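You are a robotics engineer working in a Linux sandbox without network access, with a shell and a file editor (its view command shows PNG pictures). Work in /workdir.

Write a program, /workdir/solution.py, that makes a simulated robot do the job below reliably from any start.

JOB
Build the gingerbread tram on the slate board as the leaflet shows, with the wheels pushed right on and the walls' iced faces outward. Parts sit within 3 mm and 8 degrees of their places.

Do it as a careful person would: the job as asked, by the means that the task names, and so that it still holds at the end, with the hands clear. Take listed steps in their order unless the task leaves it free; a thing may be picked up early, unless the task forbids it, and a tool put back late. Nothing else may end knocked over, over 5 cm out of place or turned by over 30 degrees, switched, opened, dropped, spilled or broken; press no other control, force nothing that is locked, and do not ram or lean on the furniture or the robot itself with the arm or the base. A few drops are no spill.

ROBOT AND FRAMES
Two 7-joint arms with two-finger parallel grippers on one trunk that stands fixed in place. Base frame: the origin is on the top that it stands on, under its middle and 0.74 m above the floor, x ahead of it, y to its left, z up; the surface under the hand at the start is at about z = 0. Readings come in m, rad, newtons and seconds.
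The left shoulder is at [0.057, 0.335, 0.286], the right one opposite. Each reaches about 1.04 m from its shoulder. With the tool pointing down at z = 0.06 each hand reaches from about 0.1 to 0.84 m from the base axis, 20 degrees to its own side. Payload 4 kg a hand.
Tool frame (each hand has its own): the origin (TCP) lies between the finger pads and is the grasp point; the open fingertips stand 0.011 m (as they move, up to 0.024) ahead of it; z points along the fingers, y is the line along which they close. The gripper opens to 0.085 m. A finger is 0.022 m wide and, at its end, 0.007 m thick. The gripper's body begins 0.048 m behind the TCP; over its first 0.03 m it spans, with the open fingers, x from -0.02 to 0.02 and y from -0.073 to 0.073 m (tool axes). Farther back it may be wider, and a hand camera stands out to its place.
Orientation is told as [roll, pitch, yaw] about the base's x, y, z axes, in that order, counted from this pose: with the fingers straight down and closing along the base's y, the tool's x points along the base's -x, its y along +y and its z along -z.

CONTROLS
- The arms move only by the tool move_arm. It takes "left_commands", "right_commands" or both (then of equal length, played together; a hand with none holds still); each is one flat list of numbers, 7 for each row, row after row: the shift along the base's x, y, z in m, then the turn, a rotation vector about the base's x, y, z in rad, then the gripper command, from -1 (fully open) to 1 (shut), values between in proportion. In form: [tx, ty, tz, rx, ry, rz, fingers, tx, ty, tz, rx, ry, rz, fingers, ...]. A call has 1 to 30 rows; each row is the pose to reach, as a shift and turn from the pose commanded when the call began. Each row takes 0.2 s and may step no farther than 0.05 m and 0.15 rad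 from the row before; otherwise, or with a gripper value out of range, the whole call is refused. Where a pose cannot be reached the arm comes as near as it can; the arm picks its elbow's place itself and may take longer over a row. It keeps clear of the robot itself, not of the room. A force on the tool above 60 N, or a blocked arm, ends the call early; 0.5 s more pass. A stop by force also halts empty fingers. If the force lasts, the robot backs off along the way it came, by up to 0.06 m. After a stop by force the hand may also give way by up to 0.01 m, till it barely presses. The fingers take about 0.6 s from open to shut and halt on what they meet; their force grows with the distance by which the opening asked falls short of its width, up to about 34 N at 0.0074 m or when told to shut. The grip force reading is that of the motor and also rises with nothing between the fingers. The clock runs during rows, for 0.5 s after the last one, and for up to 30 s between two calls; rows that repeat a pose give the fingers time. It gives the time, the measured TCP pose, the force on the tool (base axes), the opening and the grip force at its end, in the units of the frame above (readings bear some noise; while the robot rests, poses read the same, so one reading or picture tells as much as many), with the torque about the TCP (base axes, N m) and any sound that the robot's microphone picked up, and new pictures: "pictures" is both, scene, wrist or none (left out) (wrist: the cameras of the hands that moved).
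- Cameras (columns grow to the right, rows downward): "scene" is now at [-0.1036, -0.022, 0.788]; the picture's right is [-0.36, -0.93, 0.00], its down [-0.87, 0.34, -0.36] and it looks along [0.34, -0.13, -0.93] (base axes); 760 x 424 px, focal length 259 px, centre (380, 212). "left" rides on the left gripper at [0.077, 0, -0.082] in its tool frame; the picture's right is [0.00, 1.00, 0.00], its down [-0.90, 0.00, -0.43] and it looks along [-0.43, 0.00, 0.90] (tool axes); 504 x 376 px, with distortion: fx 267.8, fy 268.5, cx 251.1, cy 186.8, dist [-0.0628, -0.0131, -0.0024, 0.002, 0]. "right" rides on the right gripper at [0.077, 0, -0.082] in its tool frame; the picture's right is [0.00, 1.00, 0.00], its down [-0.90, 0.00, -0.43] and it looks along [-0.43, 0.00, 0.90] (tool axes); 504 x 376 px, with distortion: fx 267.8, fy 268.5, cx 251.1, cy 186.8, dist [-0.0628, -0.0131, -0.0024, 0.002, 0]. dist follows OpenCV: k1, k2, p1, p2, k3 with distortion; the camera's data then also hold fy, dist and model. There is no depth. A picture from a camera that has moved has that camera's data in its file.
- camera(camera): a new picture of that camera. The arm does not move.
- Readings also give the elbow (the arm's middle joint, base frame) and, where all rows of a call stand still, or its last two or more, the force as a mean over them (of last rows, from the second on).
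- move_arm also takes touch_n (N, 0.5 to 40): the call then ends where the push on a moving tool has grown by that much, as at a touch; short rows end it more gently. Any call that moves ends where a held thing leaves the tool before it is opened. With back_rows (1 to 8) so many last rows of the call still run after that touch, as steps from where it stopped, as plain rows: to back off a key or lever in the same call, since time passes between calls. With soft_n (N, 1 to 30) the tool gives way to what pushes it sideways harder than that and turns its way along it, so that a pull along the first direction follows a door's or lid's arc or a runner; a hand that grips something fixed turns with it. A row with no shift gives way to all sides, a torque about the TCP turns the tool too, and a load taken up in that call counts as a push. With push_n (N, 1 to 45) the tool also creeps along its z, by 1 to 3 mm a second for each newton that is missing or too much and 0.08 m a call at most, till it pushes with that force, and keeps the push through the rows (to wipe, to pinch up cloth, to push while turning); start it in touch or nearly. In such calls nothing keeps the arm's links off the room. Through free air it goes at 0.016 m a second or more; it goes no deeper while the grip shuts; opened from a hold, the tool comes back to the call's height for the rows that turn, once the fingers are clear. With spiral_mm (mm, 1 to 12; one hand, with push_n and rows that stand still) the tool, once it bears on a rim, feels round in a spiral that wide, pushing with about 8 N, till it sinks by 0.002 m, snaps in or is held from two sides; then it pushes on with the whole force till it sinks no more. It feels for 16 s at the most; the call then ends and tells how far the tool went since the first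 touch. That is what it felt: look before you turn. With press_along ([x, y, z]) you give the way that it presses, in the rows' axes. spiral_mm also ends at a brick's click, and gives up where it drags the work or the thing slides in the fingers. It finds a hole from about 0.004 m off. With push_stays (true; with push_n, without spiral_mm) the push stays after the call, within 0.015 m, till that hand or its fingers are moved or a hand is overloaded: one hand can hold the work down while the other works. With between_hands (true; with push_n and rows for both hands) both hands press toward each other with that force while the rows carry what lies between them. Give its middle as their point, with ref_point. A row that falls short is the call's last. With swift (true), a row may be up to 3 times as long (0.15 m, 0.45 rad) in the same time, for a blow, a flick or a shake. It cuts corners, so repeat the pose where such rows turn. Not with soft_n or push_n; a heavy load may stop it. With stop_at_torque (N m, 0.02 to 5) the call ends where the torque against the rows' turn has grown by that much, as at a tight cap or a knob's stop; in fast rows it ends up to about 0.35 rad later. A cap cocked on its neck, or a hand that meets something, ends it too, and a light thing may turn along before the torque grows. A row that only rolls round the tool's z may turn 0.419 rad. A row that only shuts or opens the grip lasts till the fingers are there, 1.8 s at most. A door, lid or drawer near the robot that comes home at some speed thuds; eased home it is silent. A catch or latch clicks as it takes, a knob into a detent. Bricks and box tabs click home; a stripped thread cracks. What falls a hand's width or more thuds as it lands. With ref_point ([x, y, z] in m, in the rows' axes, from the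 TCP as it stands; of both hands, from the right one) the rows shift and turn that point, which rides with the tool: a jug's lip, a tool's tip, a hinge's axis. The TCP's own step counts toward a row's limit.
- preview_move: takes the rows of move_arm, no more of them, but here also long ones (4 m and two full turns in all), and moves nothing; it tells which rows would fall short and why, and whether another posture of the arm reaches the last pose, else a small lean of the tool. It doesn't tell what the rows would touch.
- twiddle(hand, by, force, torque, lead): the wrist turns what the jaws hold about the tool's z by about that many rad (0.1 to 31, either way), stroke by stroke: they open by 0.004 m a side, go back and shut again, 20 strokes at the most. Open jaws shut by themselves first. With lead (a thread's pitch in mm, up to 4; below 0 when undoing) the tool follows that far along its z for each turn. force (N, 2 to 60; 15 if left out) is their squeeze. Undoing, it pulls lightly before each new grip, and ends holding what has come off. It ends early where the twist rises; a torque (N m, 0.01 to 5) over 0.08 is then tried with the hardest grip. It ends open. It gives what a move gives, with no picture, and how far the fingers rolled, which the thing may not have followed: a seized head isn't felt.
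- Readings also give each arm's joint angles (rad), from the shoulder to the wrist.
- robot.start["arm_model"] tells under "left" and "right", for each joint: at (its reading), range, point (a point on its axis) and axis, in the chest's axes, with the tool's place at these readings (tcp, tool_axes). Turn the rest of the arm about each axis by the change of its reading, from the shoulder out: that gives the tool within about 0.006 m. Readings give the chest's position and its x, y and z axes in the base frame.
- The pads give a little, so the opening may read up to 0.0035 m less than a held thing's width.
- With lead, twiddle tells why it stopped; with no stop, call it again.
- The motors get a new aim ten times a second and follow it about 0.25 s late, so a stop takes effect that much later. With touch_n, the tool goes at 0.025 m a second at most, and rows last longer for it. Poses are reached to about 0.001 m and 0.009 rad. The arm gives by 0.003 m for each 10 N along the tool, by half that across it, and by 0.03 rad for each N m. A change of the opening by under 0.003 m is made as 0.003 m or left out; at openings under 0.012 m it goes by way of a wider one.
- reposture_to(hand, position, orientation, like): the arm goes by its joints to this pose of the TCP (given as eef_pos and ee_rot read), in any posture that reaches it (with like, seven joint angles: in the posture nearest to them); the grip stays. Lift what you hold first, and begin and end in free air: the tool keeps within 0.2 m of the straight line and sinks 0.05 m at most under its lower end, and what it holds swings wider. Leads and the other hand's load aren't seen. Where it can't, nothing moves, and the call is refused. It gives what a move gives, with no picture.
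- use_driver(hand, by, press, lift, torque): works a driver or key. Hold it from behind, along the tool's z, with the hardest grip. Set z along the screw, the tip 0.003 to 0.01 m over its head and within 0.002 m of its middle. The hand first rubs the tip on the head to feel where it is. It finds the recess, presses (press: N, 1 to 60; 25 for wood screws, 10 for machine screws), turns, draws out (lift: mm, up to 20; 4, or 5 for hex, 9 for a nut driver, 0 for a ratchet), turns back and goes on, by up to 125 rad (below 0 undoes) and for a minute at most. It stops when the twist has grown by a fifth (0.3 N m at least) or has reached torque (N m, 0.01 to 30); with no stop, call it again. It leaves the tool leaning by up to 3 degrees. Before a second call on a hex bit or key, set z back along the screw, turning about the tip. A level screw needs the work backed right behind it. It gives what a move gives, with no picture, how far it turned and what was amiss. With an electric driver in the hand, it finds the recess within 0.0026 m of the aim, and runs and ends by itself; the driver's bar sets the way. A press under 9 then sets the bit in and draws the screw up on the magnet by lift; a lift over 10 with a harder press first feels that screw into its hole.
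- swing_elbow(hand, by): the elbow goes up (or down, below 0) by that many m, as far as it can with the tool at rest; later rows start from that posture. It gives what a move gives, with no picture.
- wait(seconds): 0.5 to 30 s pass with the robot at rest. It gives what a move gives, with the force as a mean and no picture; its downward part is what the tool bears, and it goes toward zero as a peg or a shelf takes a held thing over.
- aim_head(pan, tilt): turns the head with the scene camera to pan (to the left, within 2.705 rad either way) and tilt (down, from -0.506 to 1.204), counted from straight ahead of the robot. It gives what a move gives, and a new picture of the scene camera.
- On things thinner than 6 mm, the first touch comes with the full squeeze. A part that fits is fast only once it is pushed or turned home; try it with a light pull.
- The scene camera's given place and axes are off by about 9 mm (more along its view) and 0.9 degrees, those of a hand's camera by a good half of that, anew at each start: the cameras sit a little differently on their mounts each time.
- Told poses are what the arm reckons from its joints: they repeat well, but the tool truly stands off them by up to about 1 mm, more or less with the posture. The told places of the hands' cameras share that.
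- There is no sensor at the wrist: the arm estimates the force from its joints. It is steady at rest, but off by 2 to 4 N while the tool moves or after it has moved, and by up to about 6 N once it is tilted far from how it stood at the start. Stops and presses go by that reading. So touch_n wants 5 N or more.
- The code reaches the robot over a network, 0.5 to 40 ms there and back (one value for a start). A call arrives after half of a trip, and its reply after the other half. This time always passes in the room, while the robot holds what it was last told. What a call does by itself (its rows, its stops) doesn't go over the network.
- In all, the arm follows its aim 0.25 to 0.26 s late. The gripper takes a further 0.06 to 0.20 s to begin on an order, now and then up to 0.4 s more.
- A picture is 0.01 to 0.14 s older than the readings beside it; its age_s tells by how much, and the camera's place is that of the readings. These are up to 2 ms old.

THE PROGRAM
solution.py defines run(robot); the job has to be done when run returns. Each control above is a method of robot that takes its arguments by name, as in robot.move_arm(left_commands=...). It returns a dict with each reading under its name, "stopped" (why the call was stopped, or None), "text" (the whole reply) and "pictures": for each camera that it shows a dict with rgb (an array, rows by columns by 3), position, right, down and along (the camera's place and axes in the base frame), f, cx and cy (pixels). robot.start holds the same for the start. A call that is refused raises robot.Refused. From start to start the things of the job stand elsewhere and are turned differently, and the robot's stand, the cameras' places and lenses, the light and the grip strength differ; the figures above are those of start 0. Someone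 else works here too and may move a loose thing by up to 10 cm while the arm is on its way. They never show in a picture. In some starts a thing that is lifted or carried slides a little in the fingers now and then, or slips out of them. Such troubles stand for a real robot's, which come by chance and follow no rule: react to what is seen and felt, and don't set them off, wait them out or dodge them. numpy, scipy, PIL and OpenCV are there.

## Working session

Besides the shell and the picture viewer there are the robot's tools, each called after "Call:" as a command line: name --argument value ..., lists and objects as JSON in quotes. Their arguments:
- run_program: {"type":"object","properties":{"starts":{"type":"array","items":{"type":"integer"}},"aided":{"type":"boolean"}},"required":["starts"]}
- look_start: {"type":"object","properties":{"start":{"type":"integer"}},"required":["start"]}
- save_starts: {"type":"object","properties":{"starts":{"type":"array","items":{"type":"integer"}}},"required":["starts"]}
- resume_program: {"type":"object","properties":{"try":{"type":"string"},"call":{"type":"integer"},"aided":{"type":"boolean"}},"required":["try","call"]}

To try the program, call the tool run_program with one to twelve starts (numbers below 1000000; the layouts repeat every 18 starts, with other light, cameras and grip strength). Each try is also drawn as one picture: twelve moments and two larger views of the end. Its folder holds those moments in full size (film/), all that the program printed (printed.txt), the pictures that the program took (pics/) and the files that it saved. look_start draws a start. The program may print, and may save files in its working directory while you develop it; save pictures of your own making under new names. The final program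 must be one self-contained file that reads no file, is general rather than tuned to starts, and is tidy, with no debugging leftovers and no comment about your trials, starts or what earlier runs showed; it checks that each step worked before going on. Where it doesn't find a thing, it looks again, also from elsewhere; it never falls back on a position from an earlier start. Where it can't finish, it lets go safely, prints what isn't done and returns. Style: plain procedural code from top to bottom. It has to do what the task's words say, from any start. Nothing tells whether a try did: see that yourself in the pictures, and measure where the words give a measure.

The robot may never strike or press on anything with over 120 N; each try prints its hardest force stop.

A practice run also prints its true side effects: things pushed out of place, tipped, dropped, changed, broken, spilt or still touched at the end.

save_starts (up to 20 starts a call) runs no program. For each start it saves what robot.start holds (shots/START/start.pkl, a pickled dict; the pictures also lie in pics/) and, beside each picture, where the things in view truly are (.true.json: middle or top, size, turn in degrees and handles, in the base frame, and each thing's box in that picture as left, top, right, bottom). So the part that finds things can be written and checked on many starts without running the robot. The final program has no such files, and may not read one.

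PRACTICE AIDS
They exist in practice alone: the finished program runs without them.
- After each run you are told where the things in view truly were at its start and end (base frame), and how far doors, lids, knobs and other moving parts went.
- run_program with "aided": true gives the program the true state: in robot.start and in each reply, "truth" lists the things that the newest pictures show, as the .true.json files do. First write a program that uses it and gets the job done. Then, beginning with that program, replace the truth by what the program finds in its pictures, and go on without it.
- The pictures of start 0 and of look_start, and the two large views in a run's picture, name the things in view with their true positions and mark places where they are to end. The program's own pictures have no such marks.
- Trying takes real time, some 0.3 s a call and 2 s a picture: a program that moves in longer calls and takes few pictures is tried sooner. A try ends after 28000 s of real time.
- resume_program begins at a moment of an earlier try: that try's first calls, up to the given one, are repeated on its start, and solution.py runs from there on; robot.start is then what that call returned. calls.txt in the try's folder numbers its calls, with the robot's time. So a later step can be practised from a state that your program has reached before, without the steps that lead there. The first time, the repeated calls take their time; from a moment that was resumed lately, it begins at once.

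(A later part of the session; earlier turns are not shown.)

Call:
run_program --starts '[3,20,40]'

```text
start 3: the program ran to its end; ended at 1723 s after 500 calls; force stops 0; side effects: none; picture: runs/024_start3/film.png
truly, at the start (base frame, m): slate board middle [0.273, -0.032, 0.03], turned -113.0 degrees; chocolate wheel middle [0.235, 0.229, 0.02], turned -96.0 degrees; chocolate wheel middle [0.285, 0.223, 0.02], turned -96.0 degrees; chocolate wheel middle [0.228, 0.159, 0.02], turned -96.0 degrees; chocolate wheel middle [0.278, 0.154, 0.02], turned -96.0 degrees; gingerbread floor middle [0.447, -0.064, 0.012], turned -100.0 degrees; gingerbread end wall middle [0.414, 0.345, 0.053], turned -110.0 degrees; gingerbread end wall middle [0.372, 0.232, 0.053], turned -110.0 degrees; gingerbread side wall middle [0.379, -0.328, 0.036], turned -94.0 degrees; gingerbread side wall middle [0.431, -0.331, 0.036], turned -94.0 degrees; gingerbread roof middle [0.222, -0.314, 0.01], turned -176.0 degrees; marzipan sign middle [0.133, 0.125, 0.009], turned -136.0 degrees; marzipan sign middle [0.069, -0.121, 0.009], turned -48.0 degrees; chocolate pantograph middle [0.151, 0.237, 0.033], turned -89.0 degrees; biscuit holder middle [0.405, -0.329, 0.01], turned -94.0 degrees; biscuit holder middle [0.393, 0.288, 0.011], turned -110.0 degrees
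truly, at the end (base frame, m): slate board middle [0.273, -0.032, 0.03], turned -113.0 degrees; chocolate wheel middle [0.268, 0.005, 0.03], turned -113.0 degrees; chocolate wheel middle [0.304, -0.01, 0.031], turned -113.0 degrees; chocolate wheel middle [0.243, -0.054, 0.03], turned 67.0 degrees; chocolate wheel middle [0.279, -0.069, 0.031], turned -113.0 degrees; gingerbread floor middle [0.347, -0.083, 0.02], turned -115.0 degrees; gingerbread end wall middle [0.414, 0.345, 0.053], turned -110.0 degrees; gingerbread end wall middle [0.372, 0.232, 0.053], turned -110.0 degrees; gingerbread side wall middle [0.379, -0.328, 0.036], turned -94.0 degrees; gingerbread side wall middle [0.431, -0.331, 0.036], turned -94.0 degrees; gingerbread roof middle [0.222, -0.314, 0.01], turned -176.0 degrees; marzipan sign middle [0.133, 0.125, 0.009], turned -136.0 degrees; marzipan sign middle [0.069, -0.121, 0.009], turned -48.0 degrees; chocolate pantograph middle [0.151, 0.237, 0.033], turned -89.0 degrees
Trying again: stopped in row 4 (right hand): the held thing left the tool; the commanded pose is now the measured one
Trying again: the floor is not where it was seen
Trying again: the floor is not where it was seen
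Trying again: the floor is nowhere to be seen
Trying again: the floor is nowhere to be seen
Trying again: the floor is not where it was seen
Trying again: the floor is nowhere to be seen
Trying again: the floor is not where it was seen
Stopping: the floor could not be set in
Not done: floor, end wall 1, end wall 2, side wall 1, side wall 2, roof, sign 1, sign 2, pantograph

start 20: the program ran to its end; ended at 1054 s after 527 calls; force stops 0; side effects: none; picture: runs/024_start20/film.png
truly, at the start (base frame, m): slate board middle [0.391, -0.077, 0.03], turned 132.0 degrees; chocolate wheel middle [0.23, 0.17, 0.02], turned -72.0 degrees; chocolate wheel middle [0.278, 0.185, 0.02], turned -72.0 degrees; chocolate wheel middle [0.251, 0.103, 0.02], turned -72.0 degrees; chocolate wheel middle [0.299, 0.118, 0.02], turned -72.0 degrees; gingerbread floor middle [0.192, -0.284, 0.012], turned -101.0 degrees; gingerbread end wall middle [0.409, 0.276, 0.053], turned -97.0 degrees; gingerbread end wall middle [0.394, 0.156, 0.053], turned -97.0 degrees; gingerbread side wall middle [0.482, -0.358, 0.036], turned -75.0 degrees; gingerbread side wall middle [0.533, -0.345, 0.036], turned -75.0 degrees; gingerbread roof middle [0.37, -0.445, 0.01], turned -90.0 degrees; marzipan sign middle [0.502, 0.097, 0.009], turned 126.0 degrees; marzipan sign middle [0.147, -0.024, 0.009], turned 49.0 degrees; chocolate pantograph middle [0.25, 0.34, 0.033], turned -53.0 degrees; biscuit holder middle [0.507, -0.352, 0.01], turned -75.0 degrees; biscuit holder middle [0.401, 0.216, 0.011], turned -97.0 degrees
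truly, at the end (base frame, m): slate board middle [0.391, -0.077, 0.03], turned 132.0 degrees; chocolate wheel middle [0.355, -0.066, 0.03], turned 132.0 degrees; chocolate wheel middle [0.397, -0.114, 0.03], turned 132.0 degrees; gingerbread floor middle [0.391, -0.077, 0.058], turned -48.0 degrees; gingerbread end wall middle [0.345, -0.024, 0.087], turned -138.0 degrees; gingerbread end wall middle [0.438, -0.129, 0.087], turned 42.0 degrees; gingerbread side wall middle [0.374, -0.091, 0.086], turned -49.0 degrees; gingerbread side wall middle [0.408, -0.061, 0.086], turned 131.0 degrees; gingerbread roof middle [0.391, -0.076, 0.126], turned 132.0 degrees; marzipan sign middle [0.438, -0.129, 0.131], turned 42.0 degrees; marzipan sign middle [0.344, -0.024, 0.131], turned 41.0 degrees; chocolate pantograph middle [0.391, -0.076, 0.149], turned -48.0 degrees; toothpick cup middle [0.26, 0.845, 0.031], turned -90.0 degrees; biscuit holder middle [0.25, 0.339, 0.01], turned -53.0 degrees
Trying again: it found no way there; nothing moved
Trying again: it found no way there; nothing moved
Trying again: it found no way there; nothing moved
Trying again: it found no way there; nothing moved
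Trying again: the sign 2 and its place are not both to be seen
Trying again: a pose was not reached
The tram is built.

start 40: the program ran to its end; ended at 1286 s after 738 calls; force stops 0; side effects: none; picture: runs/024_start40/film.png
truly, at the start (base frame, m): slate board middle [0.379, 0.029, 0.03], turned -86.0 degrees; chocolate wheel middle [0.281, 0.298, 0.02], turned -113.0 degrees; chocolate wheel middle [0.327, 0.279, 0.02], turned -113.0 degrees; chocolate wheel middle [0.254, 0.233, 0.02], turned -113.0 degrees; chocolate wheel middle [0.3, 0.214, 0.02], turned -113.0 degrees; gingerbread floor middle [0.177, -0.216, 0.012], turned 11.0 degrees; gingerbread end wall middle [0.43, 0.378, 0.053], turned -104.0 degrees; gingerbread end wall middle [0.401, 0.262, 0.053], turned -104.0 degrees; gingerbread side wall middle [0.418, -0.246, 0.036], turned -87.0 degrees; gingerbread side wall middle [0.47, -0.243, 0.036], turned -87.0 degrees; gingerbread roof middle [0.345, -0.241, 0.01], turned -95.0 degrees; marzipan sign middle [0.199, 0.158, 0.009], turned 90.0 degrees; marzipan sign middle [0.214, 0.101, 0.009], turned -117.0 degrees; chocolate pantograph middle [0.214, 0.406, 0.033], turned -108.0 degrees; biscuit holder middle [0.415, 0.32, 0.011], turned -104.0 degrees; biscuit holder middle [0.291, 0.256, 0.006], turned -113.0 degrees
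truly, at the end (base frame, m): slate board middle [0.379, 0.029, 0.03], turned -86.0 degrees; chocolate wheel middle [0.358, 0.06, 0.03], turned 94.0 degrees; chocolate wheel middle [0.397, 0.063, 0.03], turned -86.0 degrees; chocolate wheel middle [0.362, -0.004, 0.03], turned 94.0 degrees; chocolate wheel middle [0.401, -0.001, 0.03], turned -86.0 degrees; gingerbread floor middle [0.181, -0.22, 0.012], turned 11.0 degrees; gingerbread end wall middle [0.43, 0.378, 0.053], turned -104.0 degrees; gingerbread end wall middle [0.401, 0.262, 0.053], turned -104.0 degrees; gingerbread side wall middle [0.418, -0.246, 0.036], turned -87.0 degrees; gingerbread side wall middle [0.47, -0.243, 0.036], turned -87.0 degrees; gingerbread roof middle [0.345, -0.241, 0.01], turned -95.0 degrees; marzipan sign middle [0.199, 0.158, 0.009], turned 90.0 degrees; marzipan sign middle [0.214, 0.101, 0.009], turned -117.0 degrees; chocolate pantograph middle [0.214, 0.406, 0.033], turned -108.0 degrees; biscuit holder middle [0.214, 0.406, 0.01], turned -108.0 degrees
Trying again: the floor does not go in
Trying again: the floor does not go in
Trying again: the floor does not go in
Trying again: the floor does not go in
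Trying again: the floor does not go in
Trying again: the floor does not go in
Trying again: the floor does not go in
Trying again: the floor does not go in
Stopping: the floor could not be set in
Not done: floor, end wall 1, end wall 2, side wall 1, side wall 2, roof, sign 1, sign 2, pantograph
```

```bash
cd /workdir; for r in runs/02[4-6]*; do echo $r; tail -1 $r/log.txt | cut -c1-30; grep "SLID\|TROUBLE\|short" $r/log.txt | sed 's/  */ /g' | cut -c1-130; done
```

```text
runs/024_start20
[525 1046/1087] CHECK pantogra
[182 452/382] TROUBLE floor it found no way there; nothing moved
[186 455/386] TROUBLE floor it found no way there; nothing moved
[190 458/395] TROUBLE floor it found no way there; nothing moved
[194 465/403] TROUBLE floor it found no way there; nothing moved
[274 607/534] SLID end wall 2 [-3.54 1.22 1.25 0.4 14.09 0.97] 0.860 461 0.727 1
[371 782/730] SLID roof [ 0.71 -0.74 7.03 1.59 -15.83 -0.65] 0.755 352 0.393 1
[436 894/866] SLID sign 2 [ 0.85 -0. 3.19 -0.14 -247.05 0.23] 0.514 38 0.417 1
[439 901/877] SLID sign 2 [ -0.81 -0. -5.36 -0.84 337.52 0.71] 0.727 24 0.328 1
[441 904/885] TROUBLE sign 2 the sign 2 and its place are not both to be seen
[447 911/894] SLID sign 2 [ -1.21 -0. 2.53 0.39 -83.06 -0.4 ] 0.708 51 0.653 1
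[451 918/907] SLID sign 2 [ 0.52 0. 3.18 0.03 -256.36 0.01] 0.541 40 0.431 1
[454 926/919] SLID sign 2 [ 2.77 -0. -6.75 -0.79 218.12 0.75] 0.596 34 0.361 1
[457 932/933] short [-2.7 1.48 -2.69 13.57 7.6 0.23]
[458 933/935] short [-0.1 -0.02 -2.59 -0.38 -0.79 -1.83]
[458 933/935] TROUBLE sign 2 a pose was not reached
[464 937/942] SLID sign 2 [ -0.97 -0. 1.41 -0.08 -74.13 0.2 ] 0.700 49 0.571 1
[468 944/955] SLID sign 2 [-2.28 -0. 2.18 0.67 81.1 -0.6 ] 0.817 58 0.611 1
[473 954/972] SLID sign 2 [-1.98 -0. 1.52 0.41 66.09 -0.37] 0.629 44 0.547 1
[478 962/985] SLID sign 2 [ 1.29 0. -0.47 0.11 -38.6 -0.04] 0.549 39 0.472 1
[505 1013/1044] SLID pantograph [ 1.94 -0.14 -1.8 2.05 5.57 0.58] 0.896 43 0.792 2
runs/024_start3
[497 1712/1230] TROUBLE floor 
[123 334/272] SLID wheel 3 [-0.92 0.7 -3.21 -0.34 77.84 -0.18] 0.926 112 0.718 1
[152 375/316] SLID wheel 4 [-0.3 -0.17 4.7 0.15 72.55 0.57] 0.938 106 0.281 1
[183 426/369] SLID floor [-0.96 -0.86 7.14 -0.13 -2.71 3.51] 0.739 369 0.421 1
[184 428/372] TROUBLE floor stopped in row 4 (right hand): the held thing left the tool; the commanded pose is now the measured on
[243 669/534] TROUBLE floor the floor is not where it was seen
[274 778/609] TROUBLE floor the floor is not where it was seen
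[336 1023/779] TROUBLE floor the floor is nowhere to be seen
[394 1275/954] TROUBLE floor the floor is nowhere to be seen
[414 1366/1014] TROUBLE floor the floor is not where it was seen
[477 1620/1174] TROUBLE floor the floor is nowhere to be seen
[497 1712/1230] TROUBLE floor the floor is not where it was seen
runs/024_start40
[728 1263/1372] TROUBLE floor 
[210 471/431] SLID floor [ 0.69 0.03 -0.27 1.66 -29.29 -2.48] 0.756 381 0.690 1
[247 529/499] TROUBLE floor the floor does not go in
[314 630/623] TROUBLE floor the floor does not go in
[376 724/749] TROUBLE floor the floor does not go in
[459 855/901] TROUBLE floor the floor does not go in
[526 950/1016] TROUBLE floor the floor does not go in
[583 1036/1119] TROUBLE floor the floor does not go in
[607 1076/1152] SLID floor [ -0.6 0.45 8.89 -0.33 -30.52 -0.63] 0.755 370 0.037 1
[626 1104/1186] SLID floor [ 0.63 0.01 -0.18 1.19 -17.94 -0.81] 0.726 368 0.661 1
[666 1169/1260] TROUBLE floor the floor does not go in
[672 1173/1266] SLID floor [ 1.31 0.48 4.02 -2.39 -75.17 1.26] 0.755 376 0.591 1
[715 1241/1348] SLID floor [ 1.72 0.28 -0.41 -3.12 -29.66 1. ] 0.754 404 0.692 1
[728 1263/1372] TROUBLE floor the floor does not go in
```

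```bash
cd /workdir && ls src dev runs | head -100 && wc -l src/*
```

```text
dev:
aided_survey.py
base.py
build.sh
crop.py
dims.py
dv.py
dv2.py
hooks.py
mont.py
off.py
parts_param.py
x1.py
x2.py
x3.py

runs:
002_start1
003_start15
004_start15
005_start15
006_start15
007_start7
008_start0
009_start0
010_start0
011_start15
012_start0
013_start0
014_start0
015_start0
016_start0
017_start0
018_start0
019_start15
020_start15
021_start15
022_start15
023_start3
024_start20
024_start3
024_start40

src:
a_geom.py
b_parts.py
c_see.py
d_move.py
e_world.py
f_build.py
  278 src/a_geom.py
   94 src/b_parts.py
  125 src/c_see.py
  159 src/d_move.py
  247 src/e_world.py
  355 src/f_build.py
 1258 total
```

```bash
cd /workdir && cat src/a_geom.py src/b_parts.py src/c_see.py
```

```text
import itertools

import cv2
import numpy as np
from scipy.optimize import least_squares
from scipy.spatial.transform import Rotation

MM = 0.001


# ---------------------------------------------------------------- frames

def frame(x=0.0, y=0.0, z=0.0, yaw=0.0, pitch=0.0, roll=0.0):
    pose = np.eye(4)
    pose[:3, :3] = Rotation.from_euler('xyz', [roll, pitch, yaw]).as_matrix()
    pose[:3, 3] = x, y, z
    return pose


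def nudge(six):
    """The frame of a shift (three numbers) and a rotation vector (three more)."""
    pose = np.eye(4)
    pose[:3, :3] = cv2.Rodrigues(np.array(six[3:], float))[0]
    pose[:3, 3] = six[:3]
    return pose


def as_six(pose):
    return np.r_[pose[:3, 3], Rotation.from_matrix(pose[:3, :3]).as_rotvec()]


def inv(pose):
    return np.linalg.inv(pose)


def place(pose, points):
    return np.asarray(points) @ pose[:3, :3].T + pose[:3, 3]


def yaw_of(pose):
    return np.arctan2(pose[1, 0], pose[0, 0])


def wrap(angle, period=2 * np.pi):
    return (angle + period / 2) % period - period / 2


def norm(vectors):
    return np.linalg.norm(vectors, axis=-1)


# ---------------------------------------------------------------- solid models

COLOURS = {
    'table': (180, 180, 180), 'ginger': (162, 97, 52), 'wood': (183, 145, 97), 'red': (185, 50, 45),
    'chocolate': (80, 52, 38), 'icing': (225, 223, 216), 'slate': (64, 66, 70), 'yellow': (235, 175, 48),
    'blue': (118, 138, 168), 'hollow': (60, 48, 40), 'finger': (60, 60, 60)}
PAINTS = list(COLOURS)
PALETTE = np.array(list(COLOURS.values()), float)
PLANE_AXES = {'x': [1, 2, 0], 'y': [0, 2, 1], 'z': [0, 1, 2]}


def rectangle(length, width, u=0.0, v=0.0, radius=0.0):
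    if not radius:
        return [(u + a * length / 2, v + b * width / 2) for a, b in ((1, 1), (-1, 1), (-1, -1), (1, -1))]
    return [(cu + radius * np.cos(t), cv + radius * np.sin(t))
            for k, (cu, cv) in enumerate(rectangle(length - 2 * radius, width - 2 * radius, u, v))
            for t in np.linspace(k, k + 1, 5) * np.pi / 2]


def circle(diameter, u=0.0, v=0.0):
    turns = np.arange(24) * np.pi / 12
    return np.c_[u + diameter / 2 * np.cos(turns), v + diameter / 2 * np.sin(turns)]


def mirrored(half):
    return list(half) + [(-u, v) for u, v in reversed(half)]


def prism(paint, outline, axis, low, high, blunt=0.0):
    """An outline (mm) in the plane of the two other axes, drawn out along one axis; blunt is the edges' radius."""
    start = np.array(outline, float) * MM
    if np.sum(start[:, 0] * np.roll(start[:, 1], -1) - start[:, 1] * np.roll(start[:, 0], -1)) < 0:
        start = start[::-1]
    side = np.roll(start, -1, 0) - start
    low, high = sorted((low * MM, high * MM))
    return {'paint': PAINTS.index(paint), 'axes': PLANE_AXES[axis], 'start': start, 'side': side, 'blunt': blunt * MM,
            'out': np.c_[side[:, 1], -side[:, 0]] / norm(side)[:, None],
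            'low': np.r_[start.min(0), low], 'high': np.r_[start.max(0), high]}


def model(*prisms, spacing=1.3 * MM):
    """A solid, with points along its edges: place, direction and the normals of the two faces that meet there."""
    edges, blunt = [], []
    for p in prisms:
        low, high = p['low'][2], p['high'][2]
        back = np.argsort(p['axes'])
        for k, (start, side, out) in enumerate(zip(p['start'], p['side'], p['out'])):
            lines = [([*start, low], [*side, 0], [0, 0, -1]), ([*start, high], [*side, 0], [0, 0, 1]),
                     ([*start, low], [0, 0, high - low], [*p['out'][k - 1], 0])]
            for begin, span, other in lines[:3 if high - low > 2 * MM else 2]:
                count = max(1, int(norm(span) / spacing))
                edges += [np.array([np.add(begin, np.multiply(span, (i + 0.5) / count)), span / norm(span),
                                    [*out, 0], other])[:, back] for i in range(count)]
                blunt += [p['blunt']] * count
    edges = np.array(edges)
    return {'prisms': prisms, 'edges': edges, 'blunt': np.array(blunt),
            'low': edges[:, 0].min(0), 'high': edges[:, 0].max(0)}


def seen_points(solid, chosen, eye):
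    """Where the chosen edge points appear to be from the eye, as the edges are rounded."""
    point, along, first, second = solid['edges'][chosen].transpose(1, 0, 2)
    rim = np.sum(first * (eye - point), 1) * np.sum(second * (eye - point), 1) < 0
    outward = np.where(rim[:, None], np.cross(along, eye - point), first + second)
    outward *= (np.sign(np.sum(outward * (first + second), 1)) / norm(outward))[:, None]
    corner = (first + second) / (1 + np.sum(first * second, 1, keepdims=True))
    return point + solid['blunt'][chosen, None] * (outward - corner)


def crosses_box(eye, rays, low, high):
    a, b = (low - eye) / rays, (high - eye) / rays
    return np.maximum(np.minimum(a, b).max(1), 0) <= np.maximum(a, b).min(1) + 1e-6


def hit_prism(p, eye, rays):
    """Depth and face normal where rays meet a prism, all in the prism's own axes."""
    depth, normal = np.full(len(rays), np.inf), np.zeros((len(rays), 3))
    front = np.sum((eye[:2] - p['start']) * p['out'], 1) > 0
    if front.any():
        start, side, out = p['start'][front], p['side'][front], p['out'][front]
        t = np.sum((start - eye[:2]) * out, 1) / np.minimum(rays[:, :2] @ out.T, -1e-9)
        along = (np.sum((eye[:2] - start) * side, 1) + t * (rays[:, :2] @ side.T)) / np.sum(side ** 2, 1)
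        height = eye[2] + t * rays[:, 2:]
        t[(along < 0) | (along > 1) | (height < p['low'][2]) | (height > p['high'][2])] = np.inf
        depth, normal[:, :2] = t.min(1), out[t.argmin(1)]
    cap = np.clip(eye[2], p['low'][2], p['high'][2])
    t = (cap - eye[2]) / rays[:, 2]
    u, v = (eye[k] + t[:, None] * rays[:, k:k + 1] - p['start'][:, k] for k in (0, 1))
    crossed = ((v < 0) != (v < p['side'][:, 1])) & ((v * p['side'][:, 0] > u * p['side'][:, 1]) == (p['side'][:, 1] > 0))
    inside = (crossed.sum(1) % 2 == 1) & (t > 0)
    depth[inside], normal[inside] = t[inside], (0, 0, np.sign(eye[2] - cap))
    return depth, normal


def cast(bodies, eye, rays):
    """Depth, paint and shade of what rays meet first among the bodies, each a (model, pose)."""
    depth, paint, shade = np.full(len(rays), np.inf), np.zeros(len(rays), int), np.ones(len(rays))
    for solid, pose in bodies:
        own_eye, own_rays = place(inv(pose), eye), rays @ pose[:3, :3] + 1e-12
        near = np.flatnonzero(crosses_box(own_eye, own_rays, solid['low'], solid['high']))
        for p in solid['prisms'] if len(near) else ():
            axes = p['axes']
            some = near[crosses_box(own_eye[axes], own_rays[near][:, axes], p['low'], p['high'])]
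            if len(some):
                t, normal = hit_prism(p, own_eye[axes], own_rays[some][:, axes])
                first = t < depth[some]
                some = some[first]
                depth[some], paint[some] = t[first], p['paint']
                shade[some] = 0.65 + 0.35 * (normal[first] @ pose[2, axes]).clip(0, 1)
    return depth, paint, shade


# ---------------------------------------------------------------- pictures

def project(view, points, camera=None):
    local = place(inv(view['camera'] if camera is None else camera), points)
    x, y = (local[..., k] / np.maximum(local[..., 2], 0.005) for k in (0, 1))
    k1, k2, p1, p2 = view['dist'][:4]
    r2 = np.minimum(x * x + y * y, 2.0)
    radial = 1 + k1 * r2 + k2 * r2 * r2
    x, y = x * radial + 2 * p1 * x * y + p2 * (r2 + 2 * x * x), y * radial + p1 * (r2 + 2 * y * y) + 2 * p2 * x * y
    lens = view['lens']
    return np.stack([x * lens[0, 0] + lens[0, 2], y * lens[1, 1] + lens[1, 2]], -1)


def rays_through(view, pixels):
    flat = cv2.undistortPoints(np.array(pixels, float).reshape(-1, 1, 2), view['lens'], view['dist'])[:, 0]
    return np.c_[flat, np.ones(len(flat))] @ view['camera'][:3, :3].T


def within(view, pixels, margin=0):
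    rows, columns = view['rgb'].shape[:2]
    return np.all((pixels >= margin) & (pixels <= (columns - 1 - margin, rows - 1 - margin)), -1)


def sample(image, pixels):
    pixels = pixels.astype(np.float32)
    return cv2.remap(image, pixels[..., 0], pixels[..., 1], cv2.INTER_CUBIC, borderMode=cv2.BORDER_REPLICATE)


def tones(rgb):
    """Brightness and two hue figures, scaled so that one is a usual stray within a paint."""
    r, g, b = np.moveaxis(np.log(np.maximum(rgb, 0) + 14), -1, 0)
    return np.stack([(r + g + b) / 3 / 0.45, (r - g) / 0.13, (g - b) / 0.2], -1)


def white_balanced(rgb):
    """The picture scaled so that the bright, nearly grey table top has its nominal colour."""
    rgb = rgb.astype(np.float32)
    some = rgb[::4, ::4].reshape(-1, 3) + 1
    grey = some[(some.max(1) < 1.45 * some.min(1)) & (some[:, 1] < 1.07 * some[:, 0])]
    grey = grey[grey.sum(1) >= 0.6 * np.percentile(grey.sum(1), 95)] if len(grey) else some
    unclipped = grey[grey.max(1) < 250]
    hue = np.median((unclipped / unclipped.mean(1, keepdims=True)) if len(unclipped) else np.ones((1, 3)), 0)
    return (rgb * PALETTE[0] / (hue * np.median(grey))).astype(np.float32)


def match_edges(view, solid, pose, others, reach):
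    """Finds the solid's visible edges in the picture, within reach (px) of where the pose puts them."""
    eye = view['camera'][:3, 3]
    edges = solid['edges']
    sight = place(inv(pose), eye) - edges[:, 0]
    facing = np.einsum('nkj,nj->nk', edges[:, 2:], sight) > 0
    rim = facing[:, 0] != facing[:, 1]
    crease = facing.all(1) & (np.abs((edges[:, 2] - edges[:, 3]) @ pose[2, :3]) > 0.7)
    points = place(pose, edges[:, 0])
    pixels = project(view, points)
    step = project(view, points + MM * edges[:, 1] @ pose[:3, :3].T) - pixels
    density = np.minimum(norm(step) * 1.3 / 2.5, 1) * (rim | crease) * within(view, pixels, 4)
    keep = np.flatnonzero(np.diff(np.floor(np.cumsum(np.r_[0, density]))) > 0)
    found = {'chosen': keep[:0], 'points': np.zeros((0, 3)), 'normal': np.zeros((0, 2)), 'offset': np.zeros(0),
             'weight': np.zeros(0), 'expected': 0}
    if not len(keep):
        return found
    points, pixels = points[keep], pixels[keep]
    normal = step[keep, ::-1] * (1, -1) / norm(step[keep])[:, None]
    beside = [rays_through(view, pixels + k * normal) for k in (-2.4, -0.6, 0.6, 2.4)]
    depth, paint, shade = (a.reshape(5, -1) for a in cast([(solid, pose), *others], eye, np.vstack([points - eye, *beside])))
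    colour = PALETTE[paint] * shade[..., None]
    usable = (((1 - depth[0]) * norm(points - eye) < 0.6 * MM) & (paint[1:] < PAINTS.index('finger')).all(0)
              & (paint[1] == paint[2]) & (paint[3] == paint[4]) & (norm(colour[3] - colour[2]) > 35)
              & (crease[keep] | (paint[2] != paint[3])))
    if not usable.any():
        return found
    same_paint = (paint[2] == paint[3])[usable]
    keep, normal, before, after = keep[usable], normal[usable], colour[2, usable], colour[3, usable]
    points = seen_points(solid, keep, place(inv(pose), eye))
    pixels = project(view, place(pose, points))

    shifts = np.arange(-reach - 2.5, reach + 2.6, 0.5)
    line = pixels[:, None] + shifts[:, None] * normal[:, None]
    profile = sum(sample(view['rgb'], line + k * normal[:, None, ::-1] * (1, -1)) for k in (-1, 0, 1)) / 3
    change = (profile[:, 3:-1] - profile[:, 1:-3] + profile[:, 4:] - profile[:, :-4]) / 3
    slope = np.einsum('nsc,nc->ns', change, (after - before) / norm(after - before)[:, None])
    seen = tones(profile)
    unlike = [np.sum((seen[:, part] - tones(side)[:, None]) ** 2, -1)
              for part, side in ((slice(1, -9), before), (slice(9, -1), after))]
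    middle, left, right = slope[:, 3:-3], slope[:, 2:-4], slope[:, 4:-2]
    peak = (middle >= left) & (middle > right) & (middle > 4)
    score = peak * np.sqrt(np.abs(middle)) * np.exp(-0.5 * (shifts[5:-5] / (reach + 1)) ** 2)
    likeness = 1 / (1 + unlike[0] / 5) / (1 + unlike[1] / 5)
    best = np.arange(len(score)), (score * likeness).argmax(1)
    good = peak[best] & (likeness[best] > 0.06)
    exact = shifts[5:-5][best[1]] + 0.25 * (left - right)[best] / np.minimum((left + right - 2 * middle)[best], -1e-6)
    weight = np.minimum(middle[best] / 18, 1) * np.minimum(likeness[best] / 0.25, 1) * np.where(same_paint, 0.5, 1)
    return {'chosen': keep[good], 'points': points[good], 'normal': normal[good], 'weight': weight[good],
            'offset': (np.sum(pixels * normal, 1) + exact)[good], 'expected': len(keep)}


def misfit(view, found, pose, camera=None):
    """How far (px) the pose puts each matched edge point off its edge in the picture."""
    return np.sum(project(view, place(pose, found['points']), camera) * found['normal'], 1) - found['offset']


def solve(errors, weight, start, spread, tolerance):
    """Robust least squares on errors(x) in px, with x drawn toward zero by its spread. Gives x and its covariance."""
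    x = start.copy()
    for _ in range(2):
        now = errors(x)
        slopes = np.array([(errors(x + 1e-6 * e) - now) / 1e-6 for e in np.eye(len(x))]).T * spread
        step = np.zeros(len(x))
        for k in range(8):
            trust = (weight / 0.6 / (1 + ((now + slopes @ step) / (tolerance * (1 + 2 * 0.6 ** k))) ** 2)) ** 2
            normal = slopes.T @ (slopes * trust[:, None]) + np.eye(len(x))
            step = -np.linalg.solve(normal, slopes.T @ (trust * now) + x / spread)
        x = x + step * spread
    return x, np.linalg.inv(normal) * np.outer(spread, spread)


# ---------------------------------------------------------------- the kit (mm)

def band(width, low, high, u=0.0):
    return rectangle(width, high - low, u, (low + high) / 2)


def at(x=0.0, y=0.0, z=0.0, yaw=0.0, pitch=0.0, roll=0.0):
    """A frame given in mm and degrees."""
    return frame(x * MM, y * MM, z * MM, *np.radians([yaw, pitch, roll]))


BOTH = (1, -1)
BOARD = model(
    prism('slate', rectangle(230.2, 130.1), 'z', 0, 14.7, 3),
    prism('ginger', rectangle(110, 28.2), 'z', 13, 46, 0.8),
    *[prism('icing', rectangle(216.6, 3.4, 0, s * 20), 'z', 14.7, 15) for s in BOTH],
    *[prism('icing', circle(6, s * 32, 31.4), 'y', -28.7, 28.7, 0.6) for s in BOTH],
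    *[prism('icing', circle(6, s * 32), 'z', 46, 58.5, 0.6) for s in BOTH])
WHEEL = model(
    prism('chocolate', circle(28), 'y', -5.3, 5.3, 1),
    *[prism('icing', circle(21), 'y', s * 5.3, s * 5.6) for s in BOTH],
    *[prism('chocolate', circle(16.3), 'y', s * 5.3, s * 5.62) for s in BOTH])
FLOOR = model(
    prism('ginger', rectangle(176, 54, radius=8), 'z', 0, 10),
    prism('red', rectangle(40, 24, radius=3), 'z', 10, 24, 3),
    *[prism('hollow', circle(6.5, s * 32), 'z', 10, 10.02) for s in BOTH],
    *[prism('hollow', rectangle(6.4, 24.5, s * 70), 'z', 10, 10.02) for s in BOTH])
END_WALL = model(
    prism('ginger', mirrored([(12, -14), (12, 0), (37, 0), (37, 60), (26.5, 60), (26.5, 29.5), (19.5, 29.5),
                              (19.5, 60), (12, 60), (12, 76)]), 'y', -3, 3, 0.3),
    prism('icing', band(35.3, 29.6, 57.3), 'y', 3, 3.05),
    prism('blue', band(28.2, 33.2, 53.6), 'y', 3, 3.07),
    prism('yellow', band(35.3, 2.5, 29.6), 'y', 3, 3.05))
SIDE_WALL = model(
    prism('ginger', mirrored([(66.5, 0), (66.5, 30.5), (73.5, 30.5), (73.5, 0), (84, 0), (84, 60)]), 'y', -3, 3, 0.3),
    prism('icing', band(129, 29.5, 57.3), 'y', 3, 3.05),
    *[prism('blue', band(16, 33.4, 53.4, k * 20.65), 'y', 3, 3.07) for k in np.arange(6) - 2.5],
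    prism('yellow', band(129, 2.5, 29.5), 'y', 3, 3.05))
ROOF = model(
    prism('ginger', rectangle(176, 56, radius=8), 'z', 0, 6),
    prism('icing', rectangle(96.3, 30.3, radius=8), 'z', 6, 20),
    prism('hollow', rectangle(16.5, 6.5), 'z', 20, 20.02),
    *[prism('icing', rectangle(116, 7, 0, s * 21.5), 'z', 6, 6.3) for s in BOTH],
    *[prism('hollow', rectangle(7.2, 25, s * 70), 'z', 6, 6.02) for s in BOTH])
SIGN = model(prism('red', rectangle(34, 15), 'z', 0, 18, 0.5))
PANTOGRAPH = model(
    prism('chocolate', mirrored([(8, -13), (8, 0), (10.5, 0), (25, 19), (9, 38)]), 'y', -2.9, 2.9),
    *[prism('icing', [(14.8, 19), (0, 31.4), (-14.8, 19), (0, 6.6)], 'y', s * 2.9, s * 3.1) for s in BOTH])
LEAFLET = model(prism('table', [(0, 0), (153, 265), (193, 0)], 'y', -210, 210), spacing=0.05)
LEAFLET_PRINT = model(
    prism('slate', band(121, 11, 79, -101), 'x', -0.2, 0),
    prism('icing', band(48, 32, 59, -101), 'x', -0.4, 0),
    *[prism('ginger', band(21, 30, 61, s * 35 - 101), 'x', -0.3, 0) for s in BOTH],
    prism('slate', [(147, 39), (81, 13), (55, 36), (120, 62)], 'x', -0.2, 0),
    prism('slate', [(195, 221), (132, 194), (106, 216), (169, 241)], 'x', -0.2, 0))


def holder(length, width, height):
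    return model(prism('wood', rectangle(length, width), 'z', 0, height))


# Things that stand on the table, each with the parts that it holds at first.
STANDING = {
    'board': (BOARD, {}), 'floor': (FLOOR, {}), 'roof': (ROOF, {}),
    'side wall holder': (holder(190, 84, 20), {'side wall 1': (SIDE_WALL, at(0, 26, 6)),
                                               'side wall 2': (SIDE_WALL, at(0, -26, 6))}),
    'end wall holder': (holder(200, 44, 22), {'end wall 1': (END_WALL, at(60, 0, 22)),
                                              'end wall 2': (END_WALL, at(-60, 0, 22))}),
    'wheel holder': (holder(130, 84, 12), {f'wheel {k + 1}': (WHEEL, at(x, y, 19.5))
                                           for k, (x, y) in enumerate(rectangle(70, 50))}),
    'pantograph holder': (holder(56, 44, 20), {'pantograph': (PANTOGRAPH, at(0, 0, 20))}),
    'sign 1': (SIGN, {}), 'sign 2': (SIGN, {}), 'leaflet': (LEAFLET, {'print': (LEAFLET_PRINT, at(pitch=30))})}

# The head's post and the two arms' feet, with the room that the robot leaves around them.
ROBOT_POSTS = model(prism('finger', circle(90), 'z', 0, 700),
                    *[prism('finger', circle(140, 60, s * 330), 'z', 0, 700) for s in BOTH], spacing=1)
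WRIST = model(prism('finger', circle(104), 'z', -320, -70), prism('finger', rectangle(70, 56, 72), 'z', -118, -60), spacing=1)
DOWN = np.diag([-1.0, 1.0, -1.0, 1.0])


def fingertip_lead(width):
    """How far the fingertips stand ahead of the TCP at this opening."""
    return 0.024 - 0.013 * (min(max(width, 0), 0.085) / 0.085) ** 2.3


def gripper(width):
    """The fingers and their links in the tool frame, for what they hide from the hand's camera."""
    gap, tip = width / 2 / MM, fingertip_lead(width) / MM
    pad = [(gap - 0.6, tip + 0.8), (gap + 7.2, tip + 0.8), (gap + 14.5, tip - 8), (gap + 15, tip - 39), (gap - 0.6, tip - 39)]
    links = [(gap - 0.6, tip - 36), (gap + 18, tip - 30), (gap + 36, tip - 37), (78, -70), (0, -70), (0, -50)]
    return model(*[prism('finger', [(s * y, z) for y, z in outline], 'x', -half, half)
                   for s in BOTH for outline, half in ((pad, 11.8), (links, 16))], spacing=1)


# ---------------------------------------------------------------- finding things in a picture

INDEPENDENT_POINTS = 100


def make_view(picture, mount):
    u, _, v = np.linalg.svd(np.c_[picture['right'], picture['down'], picture['along']])
    told = np.eye(4)
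    told[:3, :3], told[:3, 3] = u @ v, picture['position']
    lens = np.array([[picture['f'], 0, picture['cx']], [0, picture.get('fy', picture['f']), picture['cy']], [0, 0, 1]])
    return {'rgb': white_balanced(picture['rgb']), 'told': told, 'camera': told @ mount, 'lens': lens,
            'dist': np.array(picture.get('dist', np.zeros(5)), float), 'hidden': []}


def paint_shares(view):
    """For each pixel, how likely it shows each paint."""
    if 'shares' not in view:
        seen = tones(view['rgb'])
        odds = np.stack([np.exp(-0.35 * np.sum((seen - tone) ** 2, -1)) + 1e-9
                         for tone in tones(PALETTE[:PAINTS.index('hollow')] * 0.85).astype(np.float32)], -1)
        odds[..., 0] += odds[..., PAINTS.index('icing')]
        odds[..., PAINTS.index('icing')] = 0
        view['shares'] = odds / (odds.sum(-1, keepdims=True) + 0.003)
    return view['shares']


def level_grid(centre, half, step):
    ticks = np.arange(-half, half + 1) * step
    return np.stack([*np.meshgrid(centre[0] + ticks, centre[1] + ticks), np.full((len(ticks),) * 2, centre[2])], -1)


def moved(bodies, pose):
    return [(solid, pose @ own) for solid, own in bodies]


def corners(bodies):
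    return np.vstack([place(pose, np.stack(np.meshgrid(*zip(solid['low'], solid['high'])), -1).reshape(-1, 3))
                      for solid, pose in bodies])


def search(view, bodies, centre, radius, yaws):
    """Slides and turns a coloured drawing of the bodies over the table around centre. Gives (score, pose) by rank."""
    bodies = [(solid, own) for solid, own in bodies if any(p['paint'] for p in solid['prisms'])]
    eye, box = view['camera'][:3, 3], corners(bodies)
    height = np.ptp(box[:, 2])
    middle = np.array([centre[0], centre[1], box[:, 2].max() - height / 2])
    size = norm(box[:, :2]).max() + height / 2 * min(norm(middle[:2] - eye[:2]) / (eye[2] - middle[2]), 2)
    step = max(size / 26, 1.5 * MM)
    half, slack = int(size / step) + 4, int(radius / step) + 1
    window = level_grid(middle, half + slack, step)
    pixels = project(view, window)
    blind = ~within(view, pixels) | np.isfinite(cast(view['hidden'], eye, window.reshape(-1, 3) - eye)[0]).reshape(window.shape[:2])
    shares = paint_shares(view)[tuple(np.where(blind[..., None], 0, pixels + 0.5).astype(int).T[::-1])].transpose(1, 0, 2)
    shares[blind] = 0.35
    rays = level_grid(middle, half, step).reshape(-1, 3) - eye
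    results = []
    for yaw in yaws:
        depth, paint, _ = (a.reshape(2 * half + 1, -1) for a in cast(moved(bodies, frame(*middle[:2], 0, yaw)), eye, rays))
        inside = np.isfinite(depth)
        paint[paint == PAINTS.index('icing')] = 0
        masks = {k: (inside & (paint == k)).astype(np.float32) for k in set(paint[inside]) if k < PAINTS.index('hollow')}
        main = max(masks, key=lambda k: masks[k].sum() * (k > 0))
        if shares[..., main][~blind].sum() < 0.15 * masks[main].sum():
            return []
        around = cv2.dilate(inside.astype(np.float32), np.ones((7, 7))) - inside
        terms = [(shares[..., k], mask) for k, mask in masks.items()]
        terms.append((np.where(blind, 0.35, 0.5 + 0.5 * shares[..., 0] - 0.5 * shares[..., main]), around))
        score = np.exp(sum(np.log(0.05 + cv2.matchTemplate(np.ascontiguousarray(share, np.float32), mask / mask.sum(), cv2.TM_CCORR))
                           * mask.sum() ** 0.3 for share, mask in terms) / sum(mask.sum() ** 0.3 for _, mask in terms))
        peaks = np.argwhere(score == cv2.dilate(score, np.ones((9, 9))))
        for row, column in sorted(peaks, key=lambda p: -score[tuple(p)])[:3]:
            results.append((score[row, column], frame(*window[row + half, column + half, :2], 0, yaw)))
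    return sorted(results, key=lambda result: -result[0])


def search_table(view, bodies, yaws):
    """The same over the whole table; one result for each spot."""
    results = [result for x in np.arange(0.08, 0.6, 0.16) for y in np.arange(-0.48, 0.5, 0.16)
               for result in search(view, bodies, (x, y), 0.085, yaws)]
    spots = []
    for score, pose in sorted(results, key=lambda result: -result[0]):
        if len(spots) < 3 and all(norm(pose[:2, 3] - known[:2, 3]) > 0.04 for _, known in spots):
            spots.append((score, pose))
    return spots


def refine(views, bodies, guess, spread, others=(), reaches=(6, 3, 2)):
    """Fits the pose of a rigid group of bodies to the edges in the views.

    spread says how far the pose may be from the guess: three shifts and three turns, in its own axes.
    Gives the pose, the share of the expected edge points that agree with it, and their number."""
    x, spread = np.zeros(6), np.array(spread, float)
    for reach in reaches:
        group = moved(bodies, guess @ nudge(x))
        matches = [(view, own, match_edges(view, *group[k], [*group[:k], *group[k + 1:], *others, *view['hidden']], reach))
                   for view in views for k, (_, own) in enumerate(bodies)]

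        def errors(six):
            pose = guess @ nudge(six)
            return np.concatenate([misfit(view, found, pose @ own) for view, own, found in matches])

        weight = np.concatenate([found['weight'] for _, _, found in matches])
        weight = weight / max(len(weight) / INDEPENDENT_POINTS, 1) ** 0.5
        x, covariance = solve(errors, weight, x, spread, max(reach / 3, 0.6))
    agreeing = int(np.sum(np.abs(errors(x)) < 1.0))
    expected = sum(found['expected'] for _, _, found in matches)
    return {'pose': guess @ nudge(x), 'share': agreeing / max(expected, 1), 'count': agreeing,
            'doubt': np.sqrt(np.diag(covariance))}


def favour(views, bodies, instead, others):
    """The share of the telling pixels whose colour speaks for the bodies rather than for what may be there instead."""
    votes = []
    for view in views:
        outline = project(view, corners(bodies))
        pixels = np.stack(np.meshgrid(*np.linspace(outline.min(0), outline.max(0), 50).T), -1).reshape(-1, 2)
        pixels = pixels[within(view, pixels)]
        if len(pixels):
            rays, seen = rays_through(view, pixels), tones(sample(view['rgb'], pixels[None])[0])
            drawings = [cast([*some, *others, *view['hidden']], view['camera'][:3, 3], rays) for some in (bodies, instead)]
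            first, second = (tones(PALETTE[paint] * shade[:, None]) for _, paint, shade in drawings)
            votes += list((norm(seen - first) < norm(seen - second))[norm(first - second) > 1.5])
    return np.mean(votes) if len(votes) > 20 else 0.5
```

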